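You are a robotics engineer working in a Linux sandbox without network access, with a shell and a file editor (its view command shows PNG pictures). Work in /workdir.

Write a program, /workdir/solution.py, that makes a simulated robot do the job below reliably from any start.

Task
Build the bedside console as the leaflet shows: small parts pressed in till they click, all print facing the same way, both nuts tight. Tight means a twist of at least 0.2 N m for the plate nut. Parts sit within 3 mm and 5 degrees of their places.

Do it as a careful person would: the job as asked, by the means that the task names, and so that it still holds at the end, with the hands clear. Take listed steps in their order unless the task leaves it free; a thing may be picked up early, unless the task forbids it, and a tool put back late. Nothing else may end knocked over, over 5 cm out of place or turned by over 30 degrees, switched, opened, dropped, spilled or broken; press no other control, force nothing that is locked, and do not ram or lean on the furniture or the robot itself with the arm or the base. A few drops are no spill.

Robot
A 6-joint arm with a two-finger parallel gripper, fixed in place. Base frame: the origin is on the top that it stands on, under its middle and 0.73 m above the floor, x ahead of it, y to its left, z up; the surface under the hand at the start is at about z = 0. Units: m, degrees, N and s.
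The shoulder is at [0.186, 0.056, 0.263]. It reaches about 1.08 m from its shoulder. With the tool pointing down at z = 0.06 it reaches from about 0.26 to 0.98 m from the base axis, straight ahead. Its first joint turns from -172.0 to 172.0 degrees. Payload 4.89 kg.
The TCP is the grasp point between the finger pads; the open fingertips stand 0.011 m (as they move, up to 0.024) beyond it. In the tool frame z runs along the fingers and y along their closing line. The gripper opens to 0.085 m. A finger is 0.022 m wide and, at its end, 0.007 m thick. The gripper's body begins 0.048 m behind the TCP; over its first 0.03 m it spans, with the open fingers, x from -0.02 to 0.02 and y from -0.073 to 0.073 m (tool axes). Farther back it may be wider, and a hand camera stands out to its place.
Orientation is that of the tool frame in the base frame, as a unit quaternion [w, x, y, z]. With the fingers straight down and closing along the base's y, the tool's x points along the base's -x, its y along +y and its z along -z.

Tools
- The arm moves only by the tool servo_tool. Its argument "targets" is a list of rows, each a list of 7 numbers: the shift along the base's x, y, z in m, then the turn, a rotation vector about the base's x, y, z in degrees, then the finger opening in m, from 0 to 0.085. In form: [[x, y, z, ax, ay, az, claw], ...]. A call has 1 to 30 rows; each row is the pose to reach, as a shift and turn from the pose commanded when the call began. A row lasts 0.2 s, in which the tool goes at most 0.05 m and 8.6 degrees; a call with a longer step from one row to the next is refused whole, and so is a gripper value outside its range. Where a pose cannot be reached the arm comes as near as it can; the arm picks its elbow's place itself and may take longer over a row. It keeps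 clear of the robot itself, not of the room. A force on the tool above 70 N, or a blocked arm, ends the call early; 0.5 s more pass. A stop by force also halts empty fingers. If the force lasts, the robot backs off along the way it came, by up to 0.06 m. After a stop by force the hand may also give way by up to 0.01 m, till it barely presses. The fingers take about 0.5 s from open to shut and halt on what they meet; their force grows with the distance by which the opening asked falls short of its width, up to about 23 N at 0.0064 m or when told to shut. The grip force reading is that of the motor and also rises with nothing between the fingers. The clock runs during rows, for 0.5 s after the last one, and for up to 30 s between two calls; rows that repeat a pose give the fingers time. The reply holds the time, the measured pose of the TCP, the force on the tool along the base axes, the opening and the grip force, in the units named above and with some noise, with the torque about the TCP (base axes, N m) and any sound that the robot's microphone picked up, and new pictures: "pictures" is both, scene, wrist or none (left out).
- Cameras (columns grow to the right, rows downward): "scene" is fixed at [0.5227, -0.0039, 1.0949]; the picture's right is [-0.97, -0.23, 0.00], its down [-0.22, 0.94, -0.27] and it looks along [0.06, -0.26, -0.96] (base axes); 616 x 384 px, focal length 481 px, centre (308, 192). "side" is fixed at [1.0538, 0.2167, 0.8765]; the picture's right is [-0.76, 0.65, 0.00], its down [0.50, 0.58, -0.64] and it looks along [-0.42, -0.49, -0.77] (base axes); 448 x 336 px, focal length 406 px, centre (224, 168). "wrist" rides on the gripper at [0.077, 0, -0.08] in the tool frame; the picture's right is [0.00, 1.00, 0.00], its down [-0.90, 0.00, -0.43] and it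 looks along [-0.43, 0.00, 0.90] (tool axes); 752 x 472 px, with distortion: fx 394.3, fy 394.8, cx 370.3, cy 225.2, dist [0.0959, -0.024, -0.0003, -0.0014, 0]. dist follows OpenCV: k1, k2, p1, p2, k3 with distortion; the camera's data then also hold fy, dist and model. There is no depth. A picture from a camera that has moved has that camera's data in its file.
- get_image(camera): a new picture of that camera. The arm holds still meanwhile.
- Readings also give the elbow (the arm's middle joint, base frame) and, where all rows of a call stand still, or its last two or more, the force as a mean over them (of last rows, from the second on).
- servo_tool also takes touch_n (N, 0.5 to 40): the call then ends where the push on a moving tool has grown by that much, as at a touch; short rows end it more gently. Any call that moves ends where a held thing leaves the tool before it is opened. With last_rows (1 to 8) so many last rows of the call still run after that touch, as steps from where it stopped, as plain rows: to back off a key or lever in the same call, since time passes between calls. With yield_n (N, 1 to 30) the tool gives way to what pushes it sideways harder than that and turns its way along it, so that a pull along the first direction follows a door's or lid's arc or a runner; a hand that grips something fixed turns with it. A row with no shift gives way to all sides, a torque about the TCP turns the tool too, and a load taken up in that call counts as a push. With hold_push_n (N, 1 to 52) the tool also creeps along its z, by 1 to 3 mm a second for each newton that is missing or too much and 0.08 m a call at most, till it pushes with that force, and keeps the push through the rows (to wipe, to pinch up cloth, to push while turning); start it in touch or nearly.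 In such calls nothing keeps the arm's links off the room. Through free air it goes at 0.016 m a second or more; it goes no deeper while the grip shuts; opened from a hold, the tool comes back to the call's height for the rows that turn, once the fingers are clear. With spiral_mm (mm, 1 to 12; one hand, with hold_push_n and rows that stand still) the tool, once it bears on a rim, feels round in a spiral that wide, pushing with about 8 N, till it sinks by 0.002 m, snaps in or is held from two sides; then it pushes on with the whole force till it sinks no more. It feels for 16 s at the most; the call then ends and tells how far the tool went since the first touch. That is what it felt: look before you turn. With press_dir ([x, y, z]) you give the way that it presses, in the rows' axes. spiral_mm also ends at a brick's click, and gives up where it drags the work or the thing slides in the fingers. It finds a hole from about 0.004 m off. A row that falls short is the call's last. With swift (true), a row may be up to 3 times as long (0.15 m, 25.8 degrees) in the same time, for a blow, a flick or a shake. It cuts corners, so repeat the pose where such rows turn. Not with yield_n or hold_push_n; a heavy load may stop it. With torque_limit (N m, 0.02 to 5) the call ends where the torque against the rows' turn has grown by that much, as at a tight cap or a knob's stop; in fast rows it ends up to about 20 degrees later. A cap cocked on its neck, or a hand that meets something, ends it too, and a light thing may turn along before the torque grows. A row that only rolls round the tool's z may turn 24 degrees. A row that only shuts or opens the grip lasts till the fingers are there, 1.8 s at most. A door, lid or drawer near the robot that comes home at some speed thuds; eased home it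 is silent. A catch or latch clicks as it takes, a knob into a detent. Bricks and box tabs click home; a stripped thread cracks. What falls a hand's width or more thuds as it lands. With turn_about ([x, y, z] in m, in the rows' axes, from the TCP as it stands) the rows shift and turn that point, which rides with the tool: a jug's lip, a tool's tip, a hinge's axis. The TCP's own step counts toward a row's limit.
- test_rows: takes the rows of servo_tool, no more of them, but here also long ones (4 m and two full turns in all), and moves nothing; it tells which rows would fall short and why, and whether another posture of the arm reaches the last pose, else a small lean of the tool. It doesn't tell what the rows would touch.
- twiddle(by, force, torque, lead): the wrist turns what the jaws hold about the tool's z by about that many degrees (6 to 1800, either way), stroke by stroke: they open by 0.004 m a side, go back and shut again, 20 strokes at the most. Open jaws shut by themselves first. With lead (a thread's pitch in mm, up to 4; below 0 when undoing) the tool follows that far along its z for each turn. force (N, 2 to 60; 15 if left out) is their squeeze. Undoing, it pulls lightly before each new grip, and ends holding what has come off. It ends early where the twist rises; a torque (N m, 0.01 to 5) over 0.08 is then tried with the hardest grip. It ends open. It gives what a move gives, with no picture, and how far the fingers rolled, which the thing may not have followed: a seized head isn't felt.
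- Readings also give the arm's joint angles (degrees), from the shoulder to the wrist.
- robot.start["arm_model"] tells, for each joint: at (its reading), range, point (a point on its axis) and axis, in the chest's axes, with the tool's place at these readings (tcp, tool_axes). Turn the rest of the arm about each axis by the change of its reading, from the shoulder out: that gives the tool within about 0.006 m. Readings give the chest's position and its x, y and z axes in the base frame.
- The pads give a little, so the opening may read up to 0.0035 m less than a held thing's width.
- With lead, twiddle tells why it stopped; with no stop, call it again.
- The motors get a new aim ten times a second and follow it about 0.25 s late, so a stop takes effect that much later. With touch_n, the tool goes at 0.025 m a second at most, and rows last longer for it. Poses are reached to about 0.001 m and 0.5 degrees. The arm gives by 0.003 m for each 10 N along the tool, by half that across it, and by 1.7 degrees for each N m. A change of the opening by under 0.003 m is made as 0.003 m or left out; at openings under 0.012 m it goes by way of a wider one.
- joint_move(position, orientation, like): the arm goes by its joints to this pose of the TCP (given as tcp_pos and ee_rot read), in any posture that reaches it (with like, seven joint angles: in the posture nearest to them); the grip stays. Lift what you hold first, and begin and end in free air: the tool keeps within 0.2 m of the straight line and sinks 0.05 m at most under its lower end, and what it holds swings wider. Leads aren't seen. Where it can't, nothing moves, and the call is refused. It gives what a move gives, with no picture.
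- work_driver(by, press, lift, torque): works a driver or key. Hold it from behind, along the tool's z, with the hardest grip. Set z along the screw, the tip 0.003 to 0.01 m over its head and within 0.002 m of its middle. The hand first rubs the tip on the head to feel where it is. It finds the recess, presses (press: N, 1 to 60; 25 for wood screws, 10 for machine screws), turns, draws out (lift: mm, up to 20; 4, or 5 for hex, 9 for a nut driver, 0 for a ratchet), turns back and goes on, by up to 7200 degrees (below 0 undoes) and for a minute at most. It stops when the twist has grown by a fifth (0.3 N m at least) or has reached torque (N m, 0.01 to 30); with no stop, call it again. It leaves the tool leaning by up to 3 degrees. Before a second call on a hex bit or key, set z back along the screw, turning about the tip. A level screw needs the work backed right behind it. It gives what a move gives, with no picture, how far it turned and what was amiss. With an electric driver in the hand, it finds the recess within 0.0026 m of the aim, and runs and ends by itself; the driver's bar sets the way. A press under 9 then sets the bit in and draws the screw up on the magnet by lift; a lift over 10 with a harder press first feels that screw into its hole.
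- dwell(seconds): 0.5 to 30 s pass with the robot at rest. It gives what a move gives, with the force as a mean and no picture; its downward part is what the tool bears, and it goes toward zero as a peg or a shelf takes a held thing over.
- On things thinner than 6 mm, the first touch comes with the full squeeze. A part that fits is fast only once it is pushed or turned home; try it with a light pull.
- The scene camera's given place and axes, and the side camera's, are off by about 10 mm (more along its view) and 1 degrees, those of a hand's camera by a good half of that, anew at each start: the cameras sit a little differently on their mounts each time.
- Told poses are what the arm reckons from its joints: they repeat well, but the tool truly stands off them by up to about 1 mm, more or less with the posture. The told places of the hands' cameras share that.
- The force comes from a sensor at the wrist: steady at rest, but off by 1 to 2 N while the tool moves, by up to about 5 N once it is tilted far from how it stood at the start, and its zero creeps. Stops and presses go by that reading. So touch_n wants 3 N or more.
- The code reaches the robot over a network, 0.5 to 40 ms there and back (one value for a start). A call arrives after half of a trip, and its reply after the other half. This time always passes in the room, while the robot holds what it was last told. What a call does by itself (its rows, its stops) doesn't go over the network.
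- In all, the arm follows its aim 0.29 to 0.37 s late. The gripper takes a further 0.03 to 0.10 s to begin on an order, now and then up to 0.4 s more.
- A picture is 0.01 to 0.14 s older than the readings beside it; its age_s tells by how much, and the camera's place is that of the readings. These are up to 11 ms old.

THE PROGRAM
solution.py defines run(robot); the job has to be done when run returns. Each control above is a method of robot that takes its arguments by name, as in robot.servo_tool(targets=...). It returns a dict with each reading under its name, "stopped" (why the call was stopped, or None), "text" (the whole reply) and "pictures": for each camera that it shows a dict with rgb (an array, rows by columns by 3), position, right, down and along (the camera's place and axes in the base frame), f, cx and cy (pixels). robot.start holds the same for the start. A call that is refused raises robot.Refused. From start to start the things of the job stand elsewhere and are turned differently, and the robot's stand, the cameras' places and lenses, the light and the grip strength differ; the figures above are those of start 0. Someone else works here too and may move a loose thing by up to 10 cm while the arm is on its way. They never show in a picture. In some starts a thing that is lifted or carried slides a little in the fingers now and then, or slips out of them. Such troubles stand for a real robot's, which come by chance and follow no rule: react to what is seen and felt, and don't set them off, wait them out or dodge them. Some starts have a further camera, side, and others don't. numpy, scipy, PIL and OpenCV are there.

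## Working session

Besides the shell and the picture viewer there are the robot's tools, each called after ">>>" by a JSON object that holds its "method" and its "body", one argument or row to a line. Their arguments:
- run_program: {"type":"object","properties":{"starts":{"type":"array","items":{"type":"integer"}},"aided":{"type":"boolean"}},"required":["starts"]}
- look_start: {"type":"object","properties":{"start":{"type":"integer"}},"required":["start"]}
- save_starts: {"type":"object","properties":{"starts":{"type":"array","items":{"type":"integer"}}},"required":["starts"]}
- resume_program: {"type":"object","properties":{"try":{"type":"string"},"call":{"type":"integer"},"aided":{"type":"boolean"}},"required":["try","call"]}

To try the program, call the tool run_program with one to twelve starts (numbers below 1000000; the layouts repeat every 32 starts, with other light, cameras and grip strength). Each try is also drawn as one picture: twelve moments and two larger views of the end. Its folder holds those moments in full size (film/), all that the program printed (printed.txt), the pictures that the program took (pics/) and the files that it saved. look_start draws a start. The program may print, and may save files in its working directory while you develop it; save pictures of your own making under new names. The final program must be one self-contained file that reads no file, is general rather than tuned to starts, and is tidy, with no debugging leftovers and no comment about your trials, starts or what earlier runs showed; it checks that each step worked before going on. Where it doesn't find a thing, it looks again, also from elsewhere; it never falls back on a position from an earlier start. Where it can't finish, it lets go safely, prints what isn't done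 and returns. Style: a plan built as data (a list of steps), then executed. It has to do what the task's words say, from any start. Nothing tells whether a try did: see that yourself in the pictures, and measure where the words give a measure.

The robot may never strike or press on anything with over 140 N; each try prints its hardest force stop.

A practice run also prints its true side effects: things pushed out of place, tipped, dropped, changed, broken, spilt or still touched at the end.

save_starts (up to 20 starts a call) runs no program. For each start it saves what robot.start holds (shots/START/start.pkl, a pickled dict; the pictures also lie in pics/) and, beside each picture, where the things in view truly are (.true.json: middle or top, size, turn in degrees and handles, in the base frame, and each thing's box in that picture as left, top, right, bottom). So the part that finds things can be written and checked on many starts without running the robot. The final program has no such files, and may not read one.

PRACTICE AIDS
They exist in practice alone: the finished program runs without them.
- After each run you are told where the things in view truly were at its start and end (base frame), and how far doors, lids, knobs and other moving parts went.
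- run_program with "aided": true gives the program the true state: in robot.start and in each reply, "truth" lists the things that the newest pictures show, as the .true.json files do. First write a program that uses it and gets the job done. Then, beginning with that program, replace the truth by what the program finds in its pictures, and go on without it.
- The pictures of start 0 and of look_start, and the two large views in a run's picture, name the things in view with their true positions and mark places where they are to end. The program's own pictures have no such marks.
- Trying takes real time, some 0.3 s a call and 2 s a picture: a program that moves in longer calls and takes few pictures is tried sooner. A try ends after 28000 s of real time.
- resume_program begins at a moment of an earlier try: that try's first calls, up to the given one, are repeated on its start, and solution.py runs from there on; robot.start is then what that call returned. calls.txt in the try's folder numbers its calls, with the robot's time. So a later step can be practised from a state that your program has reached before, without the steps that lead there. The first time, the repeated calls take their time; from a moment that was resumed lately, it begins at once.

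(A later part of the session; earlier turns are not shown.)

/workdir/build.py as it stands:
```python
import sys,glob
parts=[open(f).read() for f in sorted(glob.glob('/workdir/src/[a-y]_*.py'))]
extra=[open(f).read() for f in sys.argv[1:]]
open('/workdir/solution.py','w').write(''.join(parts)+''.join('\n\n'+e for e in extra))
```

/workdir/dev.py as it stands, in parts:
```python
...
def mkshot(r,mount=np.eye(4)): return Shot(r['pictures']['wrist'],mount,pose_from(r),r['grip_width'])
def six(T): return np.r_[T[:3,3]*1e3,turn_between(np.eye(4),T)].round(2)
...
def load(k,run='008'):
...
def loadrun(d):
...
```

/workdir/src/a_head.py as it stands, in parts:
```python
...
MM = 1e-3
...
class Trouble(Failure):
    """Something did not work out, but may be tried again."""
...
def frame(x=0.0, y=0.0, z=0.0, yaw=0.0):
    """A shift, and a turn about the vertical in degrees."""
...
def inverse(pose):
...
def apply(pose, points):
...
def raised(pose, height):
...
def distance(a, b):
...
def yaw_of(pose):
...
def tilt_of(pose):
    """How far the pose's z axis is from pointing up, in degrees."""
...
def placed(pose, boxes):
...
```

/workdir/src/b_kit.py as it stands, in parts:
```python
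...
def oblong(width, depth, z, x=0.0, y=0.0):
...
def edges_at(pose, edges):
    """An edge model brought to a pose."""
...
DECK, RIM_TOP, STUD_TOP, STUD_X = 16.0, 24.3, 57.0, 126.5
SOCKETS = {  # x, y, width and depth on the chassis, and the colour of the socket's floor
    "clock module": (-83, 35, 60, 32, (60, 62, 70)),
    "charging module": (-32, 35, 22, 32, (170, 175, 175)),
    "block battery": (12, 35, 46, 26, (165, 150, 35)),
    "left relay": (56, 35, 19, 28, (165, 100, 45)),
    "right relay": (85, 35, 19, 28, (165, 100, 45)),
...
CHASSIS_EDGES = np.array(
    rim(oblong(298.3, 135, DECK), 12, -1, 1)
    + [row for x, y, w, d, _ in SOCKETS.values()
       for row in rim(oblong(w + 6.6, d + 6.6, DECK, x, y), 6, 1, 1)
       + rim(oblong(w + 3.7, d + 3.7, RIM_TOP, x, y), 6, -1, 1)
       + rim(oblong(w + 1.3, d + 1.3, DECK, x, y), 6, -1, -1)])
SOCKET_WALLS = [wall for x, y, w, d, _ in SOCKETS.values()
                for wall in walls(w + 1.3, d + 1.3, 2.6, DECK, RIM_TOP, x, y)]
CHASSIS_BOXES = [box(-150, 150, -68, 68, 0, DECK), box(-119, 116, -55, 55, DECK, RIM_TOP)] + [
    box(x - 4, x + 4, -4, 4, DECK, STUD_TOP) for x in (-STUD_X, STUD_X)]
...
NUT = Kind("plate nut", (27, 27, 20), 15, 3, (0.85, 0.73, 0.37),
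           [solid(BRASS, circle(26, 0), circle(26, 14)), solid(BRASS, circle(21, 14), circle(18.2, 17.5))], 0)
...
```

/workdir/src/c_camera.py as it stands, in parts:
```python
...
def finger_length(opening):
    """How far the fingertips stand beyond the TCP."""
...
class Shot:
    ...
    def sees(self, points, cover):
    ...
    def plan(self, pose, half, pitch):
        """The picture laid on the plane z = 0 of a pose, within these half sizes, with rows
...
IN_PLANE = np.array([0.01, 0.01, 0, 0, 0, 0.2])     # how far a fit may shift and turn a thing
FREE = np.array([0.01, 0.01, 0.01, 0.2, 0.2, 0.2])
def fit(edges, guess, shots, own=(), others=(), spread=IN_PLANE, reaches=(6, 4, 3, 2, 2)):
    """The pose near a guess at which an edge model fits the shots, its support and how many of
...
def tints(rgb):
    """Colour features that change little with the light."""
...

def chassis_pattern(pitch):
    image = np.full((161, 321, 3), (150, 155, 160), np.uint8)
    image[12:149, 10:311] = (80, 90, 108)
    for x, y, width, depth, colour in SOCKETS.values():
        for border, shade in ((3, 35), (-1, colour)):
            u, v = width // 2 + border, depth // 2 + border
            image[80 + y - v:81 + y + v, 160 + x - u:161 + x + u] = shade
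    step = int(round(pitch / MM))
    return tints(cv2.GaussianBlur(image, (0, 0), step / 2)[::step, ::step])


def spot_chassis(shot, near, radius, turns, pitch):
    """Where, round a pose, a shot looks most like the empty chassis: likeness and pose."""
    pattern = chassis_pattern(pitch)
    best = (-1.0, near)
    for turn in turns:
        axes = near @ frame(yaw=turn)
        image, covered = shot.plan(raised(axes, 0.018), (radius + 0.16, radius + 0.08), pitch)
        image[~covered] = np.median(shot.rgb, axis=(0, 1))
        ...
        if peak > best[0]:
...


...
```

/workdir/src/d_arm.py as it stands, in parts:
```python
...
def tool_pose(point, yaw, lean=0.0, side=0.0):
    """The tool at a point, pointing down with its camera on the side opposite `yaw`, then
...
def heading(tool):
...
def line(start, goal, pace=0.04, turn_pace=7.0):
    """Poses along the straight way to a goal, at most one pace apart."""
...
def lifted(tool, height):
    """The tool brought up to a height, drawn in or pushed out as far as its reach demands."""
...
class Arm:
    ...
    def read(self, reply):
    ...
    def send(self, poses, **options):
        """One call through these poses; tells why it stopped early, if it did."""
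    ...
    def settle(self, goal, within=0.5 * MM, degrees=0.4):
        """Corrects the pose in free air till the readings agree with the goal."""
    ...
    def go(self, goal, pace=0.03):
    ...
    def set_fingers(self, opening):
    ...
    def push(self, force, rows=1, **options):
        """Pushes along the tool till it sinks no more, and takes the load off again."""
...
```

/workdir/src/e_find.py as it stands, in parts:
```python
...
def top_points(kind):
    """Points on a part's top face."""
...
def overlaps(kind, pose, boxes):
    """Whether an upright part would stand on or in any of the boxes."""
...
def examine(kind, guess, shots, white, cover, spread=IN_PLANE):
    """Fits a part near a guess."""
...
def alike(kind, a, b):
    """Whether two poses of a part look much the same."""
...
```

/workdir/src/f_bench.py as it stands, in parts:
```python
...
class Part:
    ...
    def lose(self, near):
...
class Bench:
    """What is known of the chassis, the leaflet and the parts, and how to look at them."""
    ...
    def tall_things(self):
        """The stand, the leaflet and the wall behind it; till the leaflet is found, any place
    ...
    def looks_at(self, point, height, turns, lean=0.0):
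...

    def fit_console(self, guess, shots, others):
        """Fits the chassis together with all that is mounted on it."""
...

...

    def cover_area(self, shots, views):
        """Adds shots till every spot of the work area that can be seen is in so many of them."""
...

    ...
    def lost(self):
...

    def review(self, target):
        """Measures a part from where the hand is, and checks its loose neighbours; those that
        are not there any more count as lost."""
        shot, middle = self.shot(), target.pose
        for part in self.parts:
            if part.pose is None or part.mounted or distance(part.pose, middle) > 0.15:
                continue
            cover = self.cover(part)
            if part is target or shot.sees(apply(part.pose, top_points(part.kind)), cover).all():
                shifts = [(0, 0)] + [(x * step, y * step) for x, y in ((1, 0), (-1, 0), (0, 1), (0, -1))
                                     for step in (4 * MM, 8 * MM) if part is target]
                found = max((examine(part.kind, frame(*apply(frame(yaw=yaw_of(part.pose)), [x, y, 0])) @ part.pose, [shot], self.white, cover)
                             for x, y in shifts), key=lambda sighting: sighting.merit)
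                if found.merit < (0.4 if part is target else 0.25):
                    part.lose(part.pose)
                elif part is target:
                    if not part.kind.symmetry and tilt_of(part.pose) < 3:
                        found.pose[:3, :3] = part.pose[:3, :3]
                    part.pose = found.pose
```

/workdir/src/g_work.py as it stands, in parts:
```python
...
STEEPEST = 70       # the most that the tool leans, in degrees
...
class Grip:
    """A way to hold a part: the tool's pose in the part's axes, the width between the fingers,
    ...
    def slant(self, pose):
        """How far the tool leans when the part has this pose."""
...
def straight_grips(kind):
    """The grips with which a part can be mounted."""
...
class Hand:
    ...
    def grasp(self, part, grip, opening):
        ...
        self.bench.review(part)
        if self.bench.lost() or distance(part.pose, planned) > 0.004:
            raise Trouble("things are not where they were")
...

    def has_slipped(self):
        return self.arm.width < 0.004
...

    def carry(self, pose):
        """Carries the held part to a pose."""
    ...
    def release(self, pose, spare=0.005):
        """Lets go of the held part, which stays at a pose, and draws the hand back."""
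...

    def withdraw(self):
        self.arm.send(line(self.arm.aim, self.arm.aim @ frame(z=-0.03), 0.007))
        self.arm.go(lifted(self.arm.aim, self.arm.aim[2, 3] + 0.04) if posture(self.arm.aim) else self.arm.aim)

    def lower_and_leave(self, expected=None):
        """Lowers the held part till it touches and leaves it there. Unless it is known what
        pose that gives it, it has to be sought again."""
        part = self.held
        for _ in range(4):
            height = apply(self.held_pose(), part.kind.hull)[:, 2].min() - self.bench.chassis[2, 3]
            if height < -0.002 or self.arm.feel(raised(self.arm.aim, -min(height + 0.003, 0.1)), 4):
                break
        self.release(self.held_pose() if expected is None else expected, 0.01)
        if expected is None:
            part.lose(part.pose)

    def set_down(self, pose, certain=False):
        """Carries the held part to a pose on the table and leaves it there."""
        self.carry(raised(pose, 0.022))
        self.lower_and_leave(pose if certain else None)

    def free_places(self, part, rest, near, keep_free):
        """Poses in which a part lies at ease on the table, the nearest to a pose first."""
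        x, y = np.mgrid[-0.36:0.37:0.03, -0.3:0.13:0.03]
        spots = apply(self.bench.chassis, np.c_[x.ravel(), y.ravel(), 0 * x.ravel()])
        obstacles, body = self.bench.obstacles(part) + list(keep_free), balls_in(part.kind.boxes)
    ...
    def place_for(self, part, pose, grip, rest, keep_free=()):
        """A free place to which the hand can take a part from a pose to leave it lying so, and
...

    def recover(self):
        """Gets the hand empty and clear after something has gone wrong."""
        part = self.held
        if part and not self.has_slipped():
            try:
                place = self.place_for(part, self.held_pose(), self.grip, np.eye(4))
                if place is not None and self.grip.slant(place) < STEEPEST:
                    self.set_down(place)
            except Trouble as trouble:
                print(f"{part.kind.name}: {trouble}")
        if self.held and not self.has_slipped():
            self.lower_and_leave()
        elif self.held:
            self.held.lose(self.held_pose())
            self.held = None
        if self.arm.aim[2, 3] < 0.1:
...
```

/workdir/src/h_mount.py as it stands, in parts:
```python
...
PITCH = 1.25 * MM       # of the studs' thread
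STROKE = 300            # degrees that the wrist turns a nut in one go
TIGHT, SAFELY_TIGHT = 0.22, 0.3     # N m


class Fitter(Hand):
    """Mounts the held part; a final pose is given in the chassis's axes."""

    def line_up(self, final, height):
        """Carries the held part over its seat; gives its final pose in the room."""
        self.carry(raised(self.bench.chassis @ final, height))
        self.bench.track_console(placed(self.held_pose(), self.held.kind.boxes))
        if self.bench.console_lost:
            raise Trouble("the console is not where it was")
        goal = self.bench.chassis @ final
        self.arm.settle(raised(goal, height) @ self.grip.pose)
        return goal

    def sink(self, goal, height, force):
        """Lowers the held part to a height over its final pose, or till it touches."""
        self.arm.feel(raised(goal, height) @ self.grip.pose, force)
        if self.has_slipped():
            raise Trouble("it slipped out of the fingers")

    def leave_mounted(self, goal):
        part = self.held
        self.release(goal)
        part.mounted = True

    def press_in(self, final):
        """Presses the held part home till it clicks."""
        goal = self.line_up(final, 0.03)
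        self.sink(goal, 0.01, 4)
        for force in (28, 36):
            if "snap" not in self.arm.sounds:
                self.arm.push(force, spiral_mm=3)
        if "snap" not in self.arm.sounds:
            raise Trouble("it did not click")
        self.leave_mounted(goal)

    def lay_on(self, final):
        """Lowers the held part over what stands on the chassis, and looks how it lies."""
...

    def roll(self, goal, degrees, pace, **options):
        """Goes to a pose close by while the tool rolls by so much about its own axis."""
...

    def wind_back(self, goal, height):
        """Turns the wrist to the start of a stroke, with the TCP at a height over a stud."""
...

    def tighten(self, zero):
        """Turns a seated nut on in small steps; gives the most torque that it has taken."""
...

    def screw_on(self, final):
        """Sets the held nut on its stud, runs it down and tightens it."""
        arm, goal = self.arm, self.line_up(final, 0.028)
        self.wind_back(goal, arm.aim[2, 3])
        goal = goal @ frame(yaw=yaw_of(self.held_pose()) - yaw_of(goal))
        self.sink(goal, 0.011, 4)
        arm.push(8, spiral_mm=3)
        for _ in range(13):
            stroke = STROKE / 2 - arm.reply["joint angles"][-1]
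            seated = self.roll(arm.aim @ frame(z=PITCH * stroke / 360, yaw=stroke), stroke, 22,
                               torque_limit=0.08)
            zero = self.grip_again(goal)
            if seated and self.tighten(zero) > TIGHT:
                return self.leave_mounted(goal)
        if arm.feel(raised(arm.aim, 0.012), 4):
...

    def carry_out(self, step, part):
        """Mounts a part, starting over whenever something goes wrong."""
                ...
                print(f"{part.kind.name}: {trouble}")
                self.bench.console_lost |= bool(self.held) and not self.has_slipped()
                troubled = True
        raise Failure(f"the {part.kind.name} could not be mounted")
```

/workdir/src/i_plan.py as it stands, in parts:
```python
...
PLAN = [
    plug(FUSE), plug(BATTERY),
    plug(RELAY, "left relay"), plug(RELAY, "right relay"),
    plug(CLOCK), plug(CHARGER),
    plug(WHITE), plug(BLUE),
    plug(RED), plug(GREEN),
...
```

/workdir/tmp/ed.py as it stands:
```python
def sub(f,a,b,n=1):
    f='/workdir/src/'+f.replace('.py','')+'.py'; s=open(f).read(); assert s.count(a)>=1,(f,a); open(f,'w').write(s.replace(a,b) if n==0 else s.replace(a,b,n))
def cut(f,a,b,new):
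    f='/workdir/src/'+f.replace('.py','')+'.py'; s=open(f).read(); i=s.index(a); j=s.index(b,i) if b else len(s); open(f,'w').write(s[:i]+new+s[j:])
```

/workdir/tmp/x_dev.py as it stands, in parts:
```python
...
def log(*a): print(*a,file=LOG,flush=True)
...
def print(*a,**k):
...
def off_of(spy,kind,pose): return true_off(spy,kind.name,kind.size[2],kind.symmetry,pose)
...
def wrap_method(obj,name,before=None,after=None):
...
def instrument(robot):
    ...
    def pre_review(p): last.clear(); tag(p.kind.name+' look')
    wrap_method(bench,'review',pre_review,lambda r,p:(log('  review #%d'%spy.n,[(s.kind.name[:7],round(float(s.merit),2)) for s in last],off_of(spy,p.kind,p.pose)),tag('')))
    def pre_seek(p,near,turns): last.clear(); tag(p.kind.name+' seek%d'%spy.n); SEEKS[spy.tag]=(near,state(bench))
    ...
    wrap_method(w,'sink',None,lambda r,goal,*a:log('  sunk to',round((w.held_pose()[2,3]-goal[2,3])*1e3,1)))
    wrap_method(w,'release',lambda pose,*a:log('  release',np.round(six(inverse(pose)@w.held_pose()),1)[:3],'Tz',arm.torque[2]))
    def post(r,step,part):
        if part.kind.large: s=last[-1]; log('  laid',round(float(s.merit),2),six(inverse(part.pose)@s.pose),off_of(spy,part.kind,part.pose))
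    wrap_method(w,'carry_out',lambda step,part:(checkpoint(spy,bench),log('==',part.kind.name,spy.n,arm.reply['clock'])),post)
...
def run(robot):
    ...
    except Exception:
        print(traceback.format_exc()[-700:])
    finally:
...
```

```bash
cd /workdir; grep -n "stops so far" runs/02[12]*/log.txt | cut -c1-330; sed -n '176,186p' runs/020_start11/log.txt | cut -c1-330; cat runs/021_start18/calls.txt | tail -12
```

```text
runs/021_start18/log.txt:9:   #480 [] t 830.6 z 0.0893 F [0.1, -1.0, 0.0] Tz -0.03 w 0.0 stops so far: 1, the hardest at 70 N | stopped in row 1: the force on the tool passed its limit at 70 N (the readings are from after the stop)
runs/021_start18/log.txt:11:   #481 [] t 831.9 z 0.0893 F [0.5, -0.6, 1.1] Tz -0.04 w 0.0 stops so far: 1, the hardest at 70 N
runs/022_start18/log.txt:80:   #694 [] t 1077.7 z 0.0894 F [0.4, 0.1, 0.6] Tz -0.04 w 0.0 stops so far: 1, the hardest at 70 N | stopped in row 1: the force on the tool passed its limit at 70 N (the readings are from after the stop)
runs/022_start18/log.txt:81:   #695 [] t 1078.7 z 0.0894 F [0.5, 0.0, -0.3] Tz -0.02 w 0.0 stops so far: 1, the hardest at 70 N
runs/022_start18/log.txt:83:   #696 [] t 1079.9 z 0.0882 F [0.5, -0.5, -0.6] Tz -0.04 w 0.04 stops so far: 1, the hardest at 70 N
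runs/022_start18/log.txt:84:   #697 [] t 1080.7 z 0.102 F [0.2, -0.8, -0.6] Tz -0.04 w 0.04 stops so far: 1, the hardest at 70 N
runs/022_start18/log.txt:85:   #698 [] t 1081.5 z 0.1019 F [0.4, -0.7, -0.4] Tz -0.03 w 0.04 stops so far: 1, the hardest at 70 N
  grasp #676 True slant 0 w 0.027 0.026 grip N 29.7
   #678 [] t 1278.2 z 0.1151 F [-0.4, 0.2, 0.0] Tz 0.0 w 0.0 stopped in row 5: the held thing left the tool
>> plate nut: stopped in row 5: the held thing left the tool; the commanded pose is now the measured one
  search #678 ['plate nut']
  seek #699 plate nut True [(0.63, 32, 1), (0.63, 31, 1), (0.47, 18, 21)] ([-0.4, 1.2, -0.1], -0.1, 'tilt', 1, 0) at [-131.7, -8.8, 45.3]
  review #703 [('plate n', 0.62), ('plate n', 0.34), ('plate n', 0.27), ('plate n', 0.38), ('plate n', 0.33), ('plate n', 0.38), ('plate n', 0.27), ('plate n', 0.48), ('plate n', 0.34)] ([0.0, 1.0, -0.1], -0.1, 'tilt', 1, 0)
   #711 [] t 1335.3 z 0.072 F [0.1, -2.2, -5.8] Tz -0.04 w 0.0263 stops so far: 1, the hardest at 70 N | stopped in row 1: the force on the tool passed its limit at 70 N (the readings are from after the stop)
  grasp #711 True slant 1 w 0.027 0.0263 grip N 29.1
   #713 [] t 1337.0 z 0.119 F [-0.1, 0.0, -0.3] Tz 0.01 w 0.0 stops so far: 1, the hardest at 70 N | stopped in row 5: the held thing left the tool
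>> plate nut: stopped in row 5: the held thing left the tool; the commanded pose is now the measured one
  search #713 ['plate nut']
470 816.8 s servo_tool
471 817.8 s servo_tool
472 821.5 s servo_tool
473 822.5 s servo_tool
474 824.1 s servo_tool
475 825.1 s servo_tool
476 826.7 s servo_tool
477 827.8 s servo_tool
478 828.8 s servo_tool
479 829.8 s servo_tool
480 830.6 s servo_tool
481 831.9 s servo_tool
```

```bash
cd /workdir; cat > tmp/e1.py <<'E'
exec(open('/workdir/tmp/ed.py').read())
# --- console pattern
cut('c_camera','def chassis_pattern','    best = (-1.0, near)','''def chassis_pattern(pitch, fitted):
    """The chassis from above, with these kinds of part on these seats."""
    image = np.full((161, 321, 3), (150, 155, 160), np.uint8)
    image[12:149, 10:311] = (80, 90, 108)
    for x, y, width, depth, colour in SOCKETS.values():
        for border, shade in ((3, 35), (-1, colour)):
            u, v = width // 2 + border, depth // 2 + border
            image[80 + y - v:81 + y + v, 160 + x - u:161 + x + u] = shade
    for kind, seat in sorted(fitted, key=lambda pair: pair[1][2, 3] + pair[0].top * MM):
        for pose, half in placed(seat, kind.boxes):
            corners = apply(pose, oblong(*2 * half[:2], 0))[:, :2] / MM + (160, 80)
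            cv2.fillConvexPoly(image, corners.round().astype(np.int32), np.multiply(kind.colour, 150))
    step = int(round(pitch / MM))
    return tints(cv2.GaussianBlur(image, (0, 0), step / 2)[::step, ::step])


def spot_chassis(shot, near, radius, turns, pitch, fitted=()):
    """Where, round a pose, a shot looks most like the chassis: likeness and pose."""
    pattern = chassis_pattern(pitch, fitted)
    level = min(0.018 + 0.003 * len(fitted), 0.045)
''')
sub('c_camera','shot.plan(raised(axes, 0.018),','shot.plan(raised(axes, level),')
cut('f_bench','    def fit_console','    def cover_area','''    def fitted(self):
        """The kinds of the mounted parts, and their seats."""
        return [(part.kind, inverse(self.chassis) @ part.pose) for part in self.parts if part.mounted]

    def fit_console(self, guess, shots, others):
        """Fits the chassis together with all that is mounted on it."""
        edges, own = [CHASSIS_EDGES], CHASSIS_BOXES[:1] + SOCKET_WALLS
        for kind, seat in self.fitted():
            edges, own = edges + [edges_at(seat, kind.edges[::2])], own + placed(seat, kind.boxes)
        return fit(np.vstack(edges), guess, shots, own, self.tall_things() + others, IN_PLANE)

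    def move_console(self, chassis, least):
        """Takes a new pose for the console if it has shifted by more than a least amount."""
        ends = [[-STUD_X * MM, 0, 0], [STUD_X * MM, 0, 0]]
        if np.linalg.norm(apply(chassis, ends) - apply(self.chassis, ends), axis=1).mean() > least:
            for part in self.parts:
                if part.mounted:
                    part.pose = chassis @ inverse(self.chassis) @ part.pose
            self.chassis = chassis

    def track_console(self, others):
        """Looks whether the console is still about where it was, and follows a small shift."""
        chassis, quality, count = self.fit_console(self.chassis, [self.shot()], others)
        if count > 100 and quality > 0.5:
            self.move_console(chassis, 3 * MM)
        self.console_lost = count > 45 and quality < 0.35

    def find_console(self):
        """Measures the console again, in case it has been shifted."""
        for turns in ((0, 90), (-90, 170)):
            shots = self.looks_at(self.chassis[:3, 3], 0.26, turns)
            guesses = [spot_chassis(shot, self.chassis, 0.13, range(-44, 45, 2), 0.003, self.fitted())[1]
                       for shot in shots]
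            if shots:
                fits = [self.fit_console(guess, shots, []) for guess in [self.chassis] + guesses]
                chassis, quality, _ = max(fits, key=lambda result: result[1])
                if quality > 0.5:
                    self.move_console(chassis, 1.5 * MM)
                    self.console_lost = False
                    return
        raise Trouble("the console was not found again")

''')
cut('f_bench','    def review',None,'''    def review(self, target):
        """Measures a part from where the hand is, and checks its loose neighbours; those that
        are not there any more count as lost."""
        shots, kind, pose = [self.shot()], target.kind, target.pose
        for part in self.parts:
            if part.pose is None or part.mounted or part is target or distance(part.pose, pose) > 0.15:
                continue
            cover = self.cover(part)
            if (shots[0].sees(apply(part.pose, top_points(part.kind)), cover).all()
                    and examine(part.kind, part.pose, shots, self.white, cover).merit < 0.25):
                part.lose(part.pose)
        guesses = [pose] + [frame(*apply(frame(yaw=yaw_of(pose) + turn), [step * MM, 0, 0])) @ pose
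                            for turn in (0, 90, 180, 270) for step in (4, 8)]
        if kind.label and tilt_of(pose) < 3:
            guesses.append(pose @ frame(yaw=180))
        found = max((examine(kind, guess, shots, self.white, self.cover(target)) for guess in guesses),
                    key=lambda sighting: sighting.merit)
        if not kind.symmetry and tilt_of(pose) < 3:
            found.pose[:3, :3] = pose[:3, :3]
        target.pose = found.pose
        if found.merit < 0.4:
            target.lose(pose)

    def lies_at(self, part, goal):
        """Looks whether a part lies at a pose."""
        self.arm.set_fingers(0.085)
        shots = self.looks_at(goal[:3, 3], 0.17 if part.kind.large else 0.1, (0, 90), 20)
        found = examine(part.kind, goal, shots, self.white, self.cover(part), FREE)
        points = part.kind.hull if part.kind.large else part.kind.centre
        return found.merit > 0.4 and np.abs(apply(found.pose, points) - apply(goal, points)).max() < 3 * MM
''')
# --- hand
sub('g_work','if self.bench.lost() or distance(part.pose, planned) > 0.004:','if self.bench.lost() or not alike(part.kind, part.pose, planned):')
cut('g_work','    def has_slipped','    def carry(','''    def is_empty(self):
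        return self.arm.width < 0.004 or self.arm.opening > 0

    def held_pose(self):
        return self.arm.pose @ inverse(self.grip.pose)

    def feel(self, goal, force):
        """Goes gently toward a goal with the held part; tells whether something was in the way."""
        touched = self.arm.feel(goal, force)
        if self.is_empty():
            raise Trouble("it slipped out of the fingers")
        return touched

    def is_fast(self):
        """Tries with a light pull whether the held part is fast on the console."""
        start, pose = self.arm.aim, self.held_pose()
        if (pose[2, 3] > STUD_TOP * MM
                or not overlaps(self.held.kind, pose, placed(self.bench.chassis, CHASSIS_BOXES[:1]))
                or not self.feel(raised(start, 0.014), 5)):
            return False
        self.arm.send(line(self.arm.aim, start, 0.004))
        return True

''')
cut('g_work','    def withdraw','    def set_down','''    def withdraw(self):
        arm = self.arm
        arm.send(line(arm.aim, arm.aim @ frame(z=-0.03), 0.007))
        above = lifted(arm.aim, arm.aim[2, 3] + 0.04)
        if above is not None:
            arm.go(above)

    def let_go(self):
        """Lets go of the held part, which then has to be sought again."""
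        part = self.held
        part.lose(self.held_pose())
        self.release(None, 0.008)

    def lower_and_leave(self, expected=None):
        """Lowers the held part till it touches and leaves it there, in an expected pose or not."""
        for _ in range(4):
            height = apply(self.held_pose(), self.held.kind.hull)[:, 2].min() - self.bench.chassis[2, 3]
            if height < -0.002 or self.feel(raised(self.arm.aim, -min(height + 0.003, 0.1)), 4):
                break
        if expected is None:
            self.let_go()
        else:
            self.release(expected, 0.01)

''')
cut('g_work','    def recover',None,'''    def recover(self):
        """Gets the hand empty and clear after something has gone wrong."""
        part = self.held
        if part and not self.is_empty() and not self.is_fast():
            place = self.place_for(part, self.held_pose(), self.grip, np.eye(4))
            with contextlib.suppress(Trouble):
                if place is not None and self.grip.slant(place) < STEEPEST:
                    self.carry(raised(place, 0.022))
            if not self.is_empty():
                self.lower_and_leave()
        if self.held:
            self.let_go()
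        elif self.arm.aim[2, 3] < 0.1:
            self.withdraw()
''')
cut('h_mount','STROKE =','    def roll(','''STROKE = 300            # degrees that the wrist turns a nut in one go
NUT_GRIP = 9.4 * MM     # fingertips over the plate: above the switches, below the nut's dome
TIGHT, SAFELY_TIGHT = 0.22, 0.3     # N m


class Fitter(Hand):
    """Mounts the held part; a final pose is given in the chassis's axes."""

    def misfit(self, text):
        """A trouble after which the console has to be measured again."""
        self.bench.console_lost = True
        return Trouble(text)

    def height_over(self, goal):
        return self.held_pose()[2, 3] - goal[2, 3]

    def line_up(self, final, height):
        """Carries the held part over its seat, unless it is fast there already; gives its final
        pose in the room."""
        goal = self.bench.chassis @ final
        if self.is_fast():
            if not alike(self.held.kind, raised(goal, self.height_over(goal)), self.held_pose()):
                raise self.misfit("it is stuck")
            return goal
        self.carry(raised(goal, height))
        self.bench.track_console(placed(self.held_pose(), self.held.kind.boxes))
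        if self.bench.console_lost:
            raise Trouble("the console is not where it was")
        goal = self.bench.chassis @ final
        self.arm.settle(raised(goal, height) @ self.grip.pose)
        return goal

    def sink(self, goal, height, force):
        """Lowers the held part to a height over its final pose, or till it touches."""
        if self.height_over(goal) > height:
            self.feel(raised(goal, height) @ self.grip.pose, force)

    def leave_mounted(self, goal, look):
        """Lets go of the held part on its seat, and looks how it lies if that is asked for."""
        part = self.held
        self.release(goal)
        if look and not self.bench.lies_at(part, goal):
            part.lose(goal)
            raise self.misfit("it does not lie on its seat")
        part.mounted = True

    def press_in(self, final):
        """Presses the held part home till it clicks."""
        goal = self.line_up(final, 0.03)
        self.sink(goal, 0.01, 4)
        for force in (28, 36):
            self.arm.push(force, spiral_mm=3)
            if self.is_empty():
                raise Trouble("it slipped out of the fingers")
            if "snap" in self.arm.sounds:
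                return self.leave_mounted(goal, look=False)
        if not self.is_fast():
            raise self.misfit("it did not click")
        return self.leave_mounted(goal, look=True)

    def lay_on(self, final):
        """Lowers the held part over what stands on the chassis."""
        goal = self.line_up(final, (STUD_TOP + 12) * MM - final[2, 3])
        self.sink(goal, -0.004, 5)
        if self.height_over(goal) > 1.2 * MM:
            self.arm.push(8, spiral_mm=2)
        self.leave_mounted(goal, look=True)

''')
cut('h_mount','    def wind_back','    def tighten','''    def wrist(self):
        return self.arm.reply["joint angles"][-1]

    def wind_back(self, goal, height, back):
        """Turns the wrist back by so many degrees, with the TCP at a height over a stud."""
        arm = self.arm
        start = tool_pose((*goal[:2, 3], height), heading(arm.pose))
        if distance(arm.aim, start) > 4 * MM:
            arm.go(start, 0.01)
        start = start @ frame(yaw=-back)
        stopped = self.roll(start, -back, 22)
        if stopped:
            raise Trouble(stopped)
        arm.settle(start, 0.6 * MM, 3)

    def turn_nut(self, descent=0.0):
        """Turns the held nut through the rest of a stroke; tells whether it has come to bear."""
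        stroke = STROKE / 2 - self.wrist()
        return self.roll(self.arm.aim @ frame(z=descent, yaw=stroke), stroke, 11, torque_limit=0.08)

    def start_thread(self, goal):
        """Sets the held nut on its stud and gives it the first stroke."""
        self.wind_back(goal, self.arm.aim[2, 3], self.wrist() + STROKE / 2)
        self.sink(goal @ frame(yaw=yaw_of(self.held_pose()) - yaw_of(goal)), 0.011, 4)
        self.arm.push(8, spiral_mm=3)
        self.turn_nut(PITCH * STROKE / 360)
        if self.is_empty():
            raise Trouble("it slipped out of the fingers")

    def feel_plate(self, goal):
        """Touches the plate with the open fingers, between a nut's neighbours; gives its height."""
        arm = self.arm
        arm.set_fingers(self.grip.width + 0.009)
        back = (yaw_of(self.bench.chassis) + 95 - heading(arm.pose)) % 180
        self.wind_back(goal, goal[2, 3] + 0.013 + finger_length(arm.width),
                       back if self.wrist() - back > -160 else back - 180)
        touched = arm.feel(raised(arm.aim, -0.018), 3)
        level = arm.pose[2, 3] - finger_length(arm.width)
        if not touched or abs(level - goal[2, 3]) > 4 * MM:
            raise self.misfit("the plate was not felt beside it")
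        return level

    def grip_again(self, goal, level):
        """Takes a new grip on a nut for a whole stroke; gives the torque reading at no load."""
        arm = self.arm
        if not arm.opening:
            arm.set_fingers(self.grip.width + 0.009)
        self.wind_back(goal, level + NUT_GRIP + finger_length(self.grip.width), self.wrist() + STROKE / 2)
        zero = arm.torque[2]
        arm.set_fingers(0)
        if abs(arm.width - self.grip.width) > 0.003:
            self.let_go()
            raise self.misfit("it is not on its stud")
        return zero

''')
cut('h_mount','    def screw_on','    def carry_out','''    def screw_on(self, final):
        """Sets the held nut on its stud, runs it down and tightens it."""
        goal = self.line_up(final, 0.028)
        if self.height_over(goal) > 0.02:
            self.start_thread(goal)
        level, bears = self.feel_plate(goal), False
        for _ in range(13):
            zero = self.grip_again(goal, level)
            if bears and self.tighten(zero) > TIGHT:
                return self.leave_mounted(goal, look=True)
            bears = self.turn_nut()
        raise self.misfit("it does not get tight")

''')
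sub('h_mount','''                self.bench.console_lost |= bool(self.held) and not self.has_slipped()
''','')
E
python3 tmp/e1.py; sed -i 's/has_slipped/is_empty/' tmp/*.py; grep -n has_slipped src/*; cat > tmp/t35.py <<'E'
exec(open('/workdir/dev.py').read())
class A: width=0.085
for run,lo in (('020_start18',513),('020_start6',700),('020_start11',600)):
    D=loadrun(run); b=Bench(A(),[s.kind for s in PLAN]); k=max(n for n in D['check'] if n!='seeks'); S=D['check'][k]
    b.chassis,b.mount,b.leaflet,b.white=S['chassis'],S['mount'],S['leaflet'],S['white']
    for p,(_,pose,m,*r) in zip(b.parts,S['parts']): p.pose,p.mounted=pose,m
    R=[r for r in D['out'] if r['n']>lo and r['tcp_pos'][2]>0.15][:6]
    for i in range(0,len(R)-1,2):
        shots=[mkshot(r,b.mount) for r in R[i:i+2]]
        G=[spot_chassis(s,b.chassis,0.13,range(-44,45,2),0.003,b.fitted()) for s in shots]
        F=[b.fit_console(g,shots,[]) for g in [b.chassis]+[g for _,g in G]]
        T=[t['centre'] for t in R[i]['truth'] if t['name']=='face plate']
        print(run,R[i]['n'],[round(l,2) for l,_ in G],[(round(float(q),2),c,six(p)[:2].round().tolist(),round(yaw_of(p),1)) for p,q,c in F],T)
E
python3 tmp/t35.py
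```

```text
020_start18 517 [0.71, 0.75] [(0.37, 911, [497.0, -332.0], np.float64(179.9)), (0.77, 892, [549.0, -332.0], np.float64(179.9)), (0.72, 892, [549.0, -332.0], np.float64(-179.7))] [[0.549, -0.331, 0.054]]
020_start18 524 [0.56, 0.6] [(0.35, 844, [498.0, -332.0], np.float64(179.9)), (0.78, 557, [549.0, -333.0], np.float64(179.9)), (0.78, 557, [549.0, -333.0], np.float64(179.9))] [[0.549, -0.331, 0.054]]
020_start18 532 [0.71, 0.75] [(0.39, 914, [496.0, -332.0], np.float64(179.9)), (0.77, 891, [549.0, -333.0], np.float64(180.0)), (0.77, 891, [549.0, -333.0], np.float64(180.0))] [[0.549, -0.331, 0.054]]
020_start6 708 [0.44, 0.47] [(0.45, 504, [451.0, -282.0], np.float64(-179.9)), (0.76, 536, [457.0, -282.0], np.float64(179.8)), (0.76, 536, [457.0, -282.0], np.float64(179.8))] [[0.457, -0.281, 0.054]]
020_start6 719 [0.5, 0.63] [(0.5, 849, [452.0, -282.0], np.float64(179.8)), (0.77, 866, [457.0, -282.0], np.float64(179.8)), (0.77, 866, [457.0, -282.0], np.float64(179.8))] [[0.457, -0.281, 0.054]]
020_start6 737 [0.41, 0.51] [(0.37, 483, [452.0, -282.0], np.float64(-179.2)), (0.55, 500, [458.0, -282.0], np.float64(-179.7)), (0.53, 498, [456.0, -282.0], np.float64(-179.6))] [[0.457, -0.281, 0.054]]
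020_start11 613 [0.56, 0.4] [(0.41, 606, [701.0, -329.0], np.float64(179.5)), (0.63, 584, [703.0, -326.0], np.float64(-178.7)), (0.59, 595, [705.0, -326.0], np.float64(-178.7))] [[0.703, -0.327, 0.054]]
020_start11 625 [0.47, 0.65] [(0.48, 887, [701.0, -328.0], np.float64(178.8)), (0.65, 895, [705.0, -326.0], np.float64(-178.5)), (0.75, 891, [703.0, -326.0], np.float64(-178.5))] [[0.704, -0.327, 0.054]]
020_start11 643 [0.57, 0.41] [(0.41, 636, [701.0, -329.0], np.float64(179.6)), (0.66, 612, [702.0, -326.0], np.float64(-178.7)), (0.63, 626, [705.0, -325.0], np.float64(-179.1))] [[0.704, -0.327, 0.054]]
```

```bash
cd /workdir; sed -i 's/count > 45 and quality < 0.35/count > 45 and quality < 0.42/' src/f_bench.py; cat > tmp/x_e.py <<'E'
def setup(spy,arm,bench,w):
    part=bench.parts[14]; w.held=part; w.grip=Grip(straight_grips(NUT)[0].pose,0.0267); arm.opening=0
    w.screw_on(PLAN[14].seat)
E
python3 - <<'E'
s=open('/workdir/tmp/x_dev.py').read()
s=s.replace("wrap_method(w,'release',lambda pose,*a:log(","wrap_method(w,'feel_plate',None,lambda r,goal:log('  level',round((r-goal[2,3])*1e3,1))); wrap_method(w,'tighten',None,lambda r,z:log('  tightened',round(r,2)))\n    wrap_method(w,'is_fast',None,lambda r:r and log('  is fast'))\n    wrap_method(bench,'lies_at',None,lambda r,p,goal:log('  lies',r,round(float(last[-1].merit),2),six(inverse(goal)@last[-1].pose),off_of(spy,p.kind,goal)))\n    wrap_method(w,'release',lambda pose,*a:pose is not None and log(")
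s=s.replace("        if part.kind.large: s=last[-1];","        if 0: s=last[-1];")
s=s.replace("[(s.kind.name[:7],round(float(s.merit),2)) for s in last]","round(float(max(s.merit for s in last if s.kind is p.kind)),2),[(s.kind.name[:7],round(float(s.merit),2)) for s in last if s.kind is not p.kind]")
s=s.replace("print(traceback.format_exc()[-700:])","print(traceback.format_exc()[-300:])")
open('/workdir/tmp/x_dev.py','w').write(s)
E
python3 build.py tmp/x_dev.py tmp/x_state.py tmp/x_e.py
```

```text
(no output)
```

>>> {"method": "resume_program", "body": {
  "try": "020_start18",
  "call": 473,
  "aided": true
}}

```text
start 18: the program ran to its end; ended at 1052 s after 121 calls; force stops 0; side effects: none; picture: runs/023_start18/film.png
truly, at the start (base frame, m): teak surround middle [0.922, -0.558, 0.013], turned -95.0 degrees; face plate middle [0.229, -0.347, 0.012], turned -87.0 degrees; block battery middle [0.729, -0.346, 0.009], turned -123.0 degrees; relay middle [0.498, -0.49, 0.012], turned -22.0 degrees; relay middle [0.574, -0.451, 0.012], turned 110.0 degrees; fuse middle [0.874, -0.28, 0.012], turned 149.0 degrees; clock module middle [0.76, -0.503, 0.018], turned -2.0 degrees; charging module middle [0.439, -0.109, 0.018], turned -112.0 degrees; dimmer module middle [0.752, -0.245, 0.022], turned -165.0 degrees; white switch middle [0.72, -0.171, 0.019], turned -119.0 degrees; blue switch middle [0.787, -0.45, 0.019], turned 51.0 degrees; red switch middle [0.601, -0.164, 0.019], turned 155.0 degrees; green switch middle [0.389, -0.202, 0.019], turned 9.0 degrees; dimmer cap middle [0.582, -0.081, 0.009], turned -68.0 degrees; plate nut middle [0.318, -0.077, 0.01], turned -138.0 degrees; plate nut middle [0.076, -0.474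, 0.01], turned 73.0 degrees
truly, at the end (base frame, m): teak surround middle [0.5, -0.329, 0.029], turned 0.0 degrees; face plate middle [0.498, -0.329, 0.054], turned 180.0 degrees; clock module middle [0.582, -0.365, 0.034], turned -180.0 degrees; charging module middle [0.531, -0.365, 0.034], turned -180.0 degrees; dimmer module middle [0.445, -0.297, 0.038], turned -180.0 degrees; white switch middle [0.6, -0.297, 0.035], turned -179.0 degrees; blue switch middle [0.564, -0.297, 0.035], turned -180.0 degrees; red switch middle [0.528, -0.297, 0.035], turned -179.0 degrees; green switch middle [0.492, -0.297, 0.035], turned -180.0 degrees; dimmer cap middle [0.445, -0.297, 0.059], turned -113.0 degrees; plate nut middle [0.626, -0.33, 0.055], turned -144.0 degrees; plate nut middle [0.372, -0.33, 0.055], turned 115.0 degrees; console chassis middle [0.499, -0.33, 0.028], turned -180.0 degrees; leaflet middle [0.491, -0.627, 0.133], turned 179.0 degrees; teak slat middle [-0.011, -0.355, 0.015], turned -90.0 degrees; teak slat middle [-0.048, -0.355, 0.015], turned -90.0 degrees
DONE
calls 594 1052.1 317
```

```bash
cd /workdir; cut -c1-170 runs/023_start18/log.txt
```

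```text
   #474 [5] t 823.4 z 0.0803 F [0.7, -0.1, -0.3] Tz -0.03 w 0.026 stopped in row 2: touch
  is fast
   #483 [3] t 833.0 z 0.0681 F [0.3, -0.5, 0.3] Tz -0.04 w 0.0363 stopped in row 5: touch
  level -0.1
   #487 [0.08] t 838.2 z 0.0784 F [-0.5, -0.4, -0.9] Tz -0.15 w 0.026 stopped in row 9: the torque grew by the amount asked
  tightened 0.39
  release [ 0.1 -0.5  6.5] Tz 0.38
  lies True 0.7 [0.4, -0.2, 0.0, 0.3, 0.0, -5.3] ([0.0, -1.4, 0.1], 0.0, 'tilt', 0, 0)
== plate nut 505 861.1
  review #510 0.8 [] ([-0.3, -1.9, 0.1], -0.2, 'tilt', 0, 0)
  grasp #513 True slant 24 w 0.027 0.0267 grip N 41.6
   #516 [4] t 882.0 z 0.03 F [-0.3, -0.3, 0.5] Tz -0.03 w 0.0267 stopped in row 7: touch
  release [0.4 0.6 0.4] Tz -0.03
  moved aside True
  review #524 0.67 [] ([-1.0, -1.2, 0.1], -0.2, 'tilt', 0, 0)
  grasp #527 True slant 0 w 0.027 0.026 grip N 41.9
  console 0.75 32 [ 1.9 -0.7  0.1]
  sunk to 11.7
   #535 [8, 3] t 914.4 z 0.0825 F [0.1, 0.0, -0.4] Tz -0.02 w 0.026 went: [-0.0001, 0.0, -0.0003] | stopped in row 1: sank
   #536 [0.08] t 922.8 z 0.0813 F [4.1, 1.6, -0.6] Tz -0.01 w 0.026 
   #544 [3] t 933.0 z 0.0682 F [-0.1, -0.4, 0.4] Tz 0.0 w 0.0353 stopped in row 5: touch
  level -0.1
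   #549 [0.08] t 945.8 z 0.0773 F [1.8, 2.8, -0.8] Tz 0.0 w 0.026 
   #553 [0.08] t 957.8 z 0.0775 F [4.8, 0.7, -0.2] Tz 0.0 w 0.026 
   #561 [0.08] t 978.7 z 0.0773 F [5.1, 1.3, -0.7] Tz -0.01 w 0.026 
   #566 [0.08] t 995.0 z 0.0778 F [1.7, 3.8, -0.5] Tz 0.0 w 0.026 
   #570 [0.08] t 1011.5 z 0.0771 F [2.1, 2.9, -0.2] Tz 0.0 w 0.026 
   #574 [0.08] t 1023.6 z 0.0771 F [1.8, 3.5, -0.2] Tz 0.0 w 0.026 
   #578 [0.08] t 1031.5 z 0.0782 F [-0.7, -0.1, -0.4] Tz -0.11 w 0.026 stopped in row 7: the torque grew by the amount asked
  tightened 0.33
  release [ 0.8 -0.9  6.6] Tz 0.29
  lies True 0.65 [1.1, -1.2, 0.1, -0.3, -0.6, 4.7] ([1.0, -1.6, 0.1], 0.0, 'tilt', 0, 0)
>> DONE
>> calls 594 1052.1 317
```

```bash
cd /workdir; python3 mkres.py; python3 build.py tmp/x_dev.py tmp/x_state.py; cat > tmp/brief.py <<'E'
import sys,re,glob
for d in sys.argv[1:]:
  for f in sorted(glob.glob(f'/workdir/runs/{d}*/log.txt')):
    print('\n---',f.split('/')[-2],end=' ')
    for l in open(f):
        l=l.rstrip().replace('; the commanded pose is now the measured one','')
        if l.startswith('  review'):
            m=float(l.split()[2]); nb=[float(x) for x in re.findall(r"', (0\.\d+)\)",l)]
            if m<0.58 or (nb and min(nb)<0.35): print(' rev',l[9:80],end='')
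        elif l.startswith('=='): print(' /'+l[3:8]+l.split()[-2],end='')
        elif l.startswith('  grasp'):
            if l.split()[4]!='0': print(' g'+l.split()[4],end='')
        elif l.startswith('  console'):
            q,c=l.split()[1:3]
            if float(q)<0.55 and int(c)>10: print(' con',q,c,end='')
        elif 'snap' in l or l.startswith(('  release','  sunk','  search','  moved aside True')) or l.endswith('touch') or '[0.08]' in l or 'short:' in l or '[8, 3]' in l or '[8, 2]' in l or (l.startswith('   #') and 'left the tool' in l): pass
        elif l.startswith('  lies True'): print(' L'+l.split()[2],end='')
        elif l.startswith('  level'): print(' lv'+l.split()[1],end='')
        elif l.startswith('  tightened'): print(' T'+l.split()[1],end='')
        elif l.startswith('>>'): print('\n    '+l[:110],end='')
        else: print(' |',l.strip()[:150],end='')
print()
E
```

```text
(no output)
```

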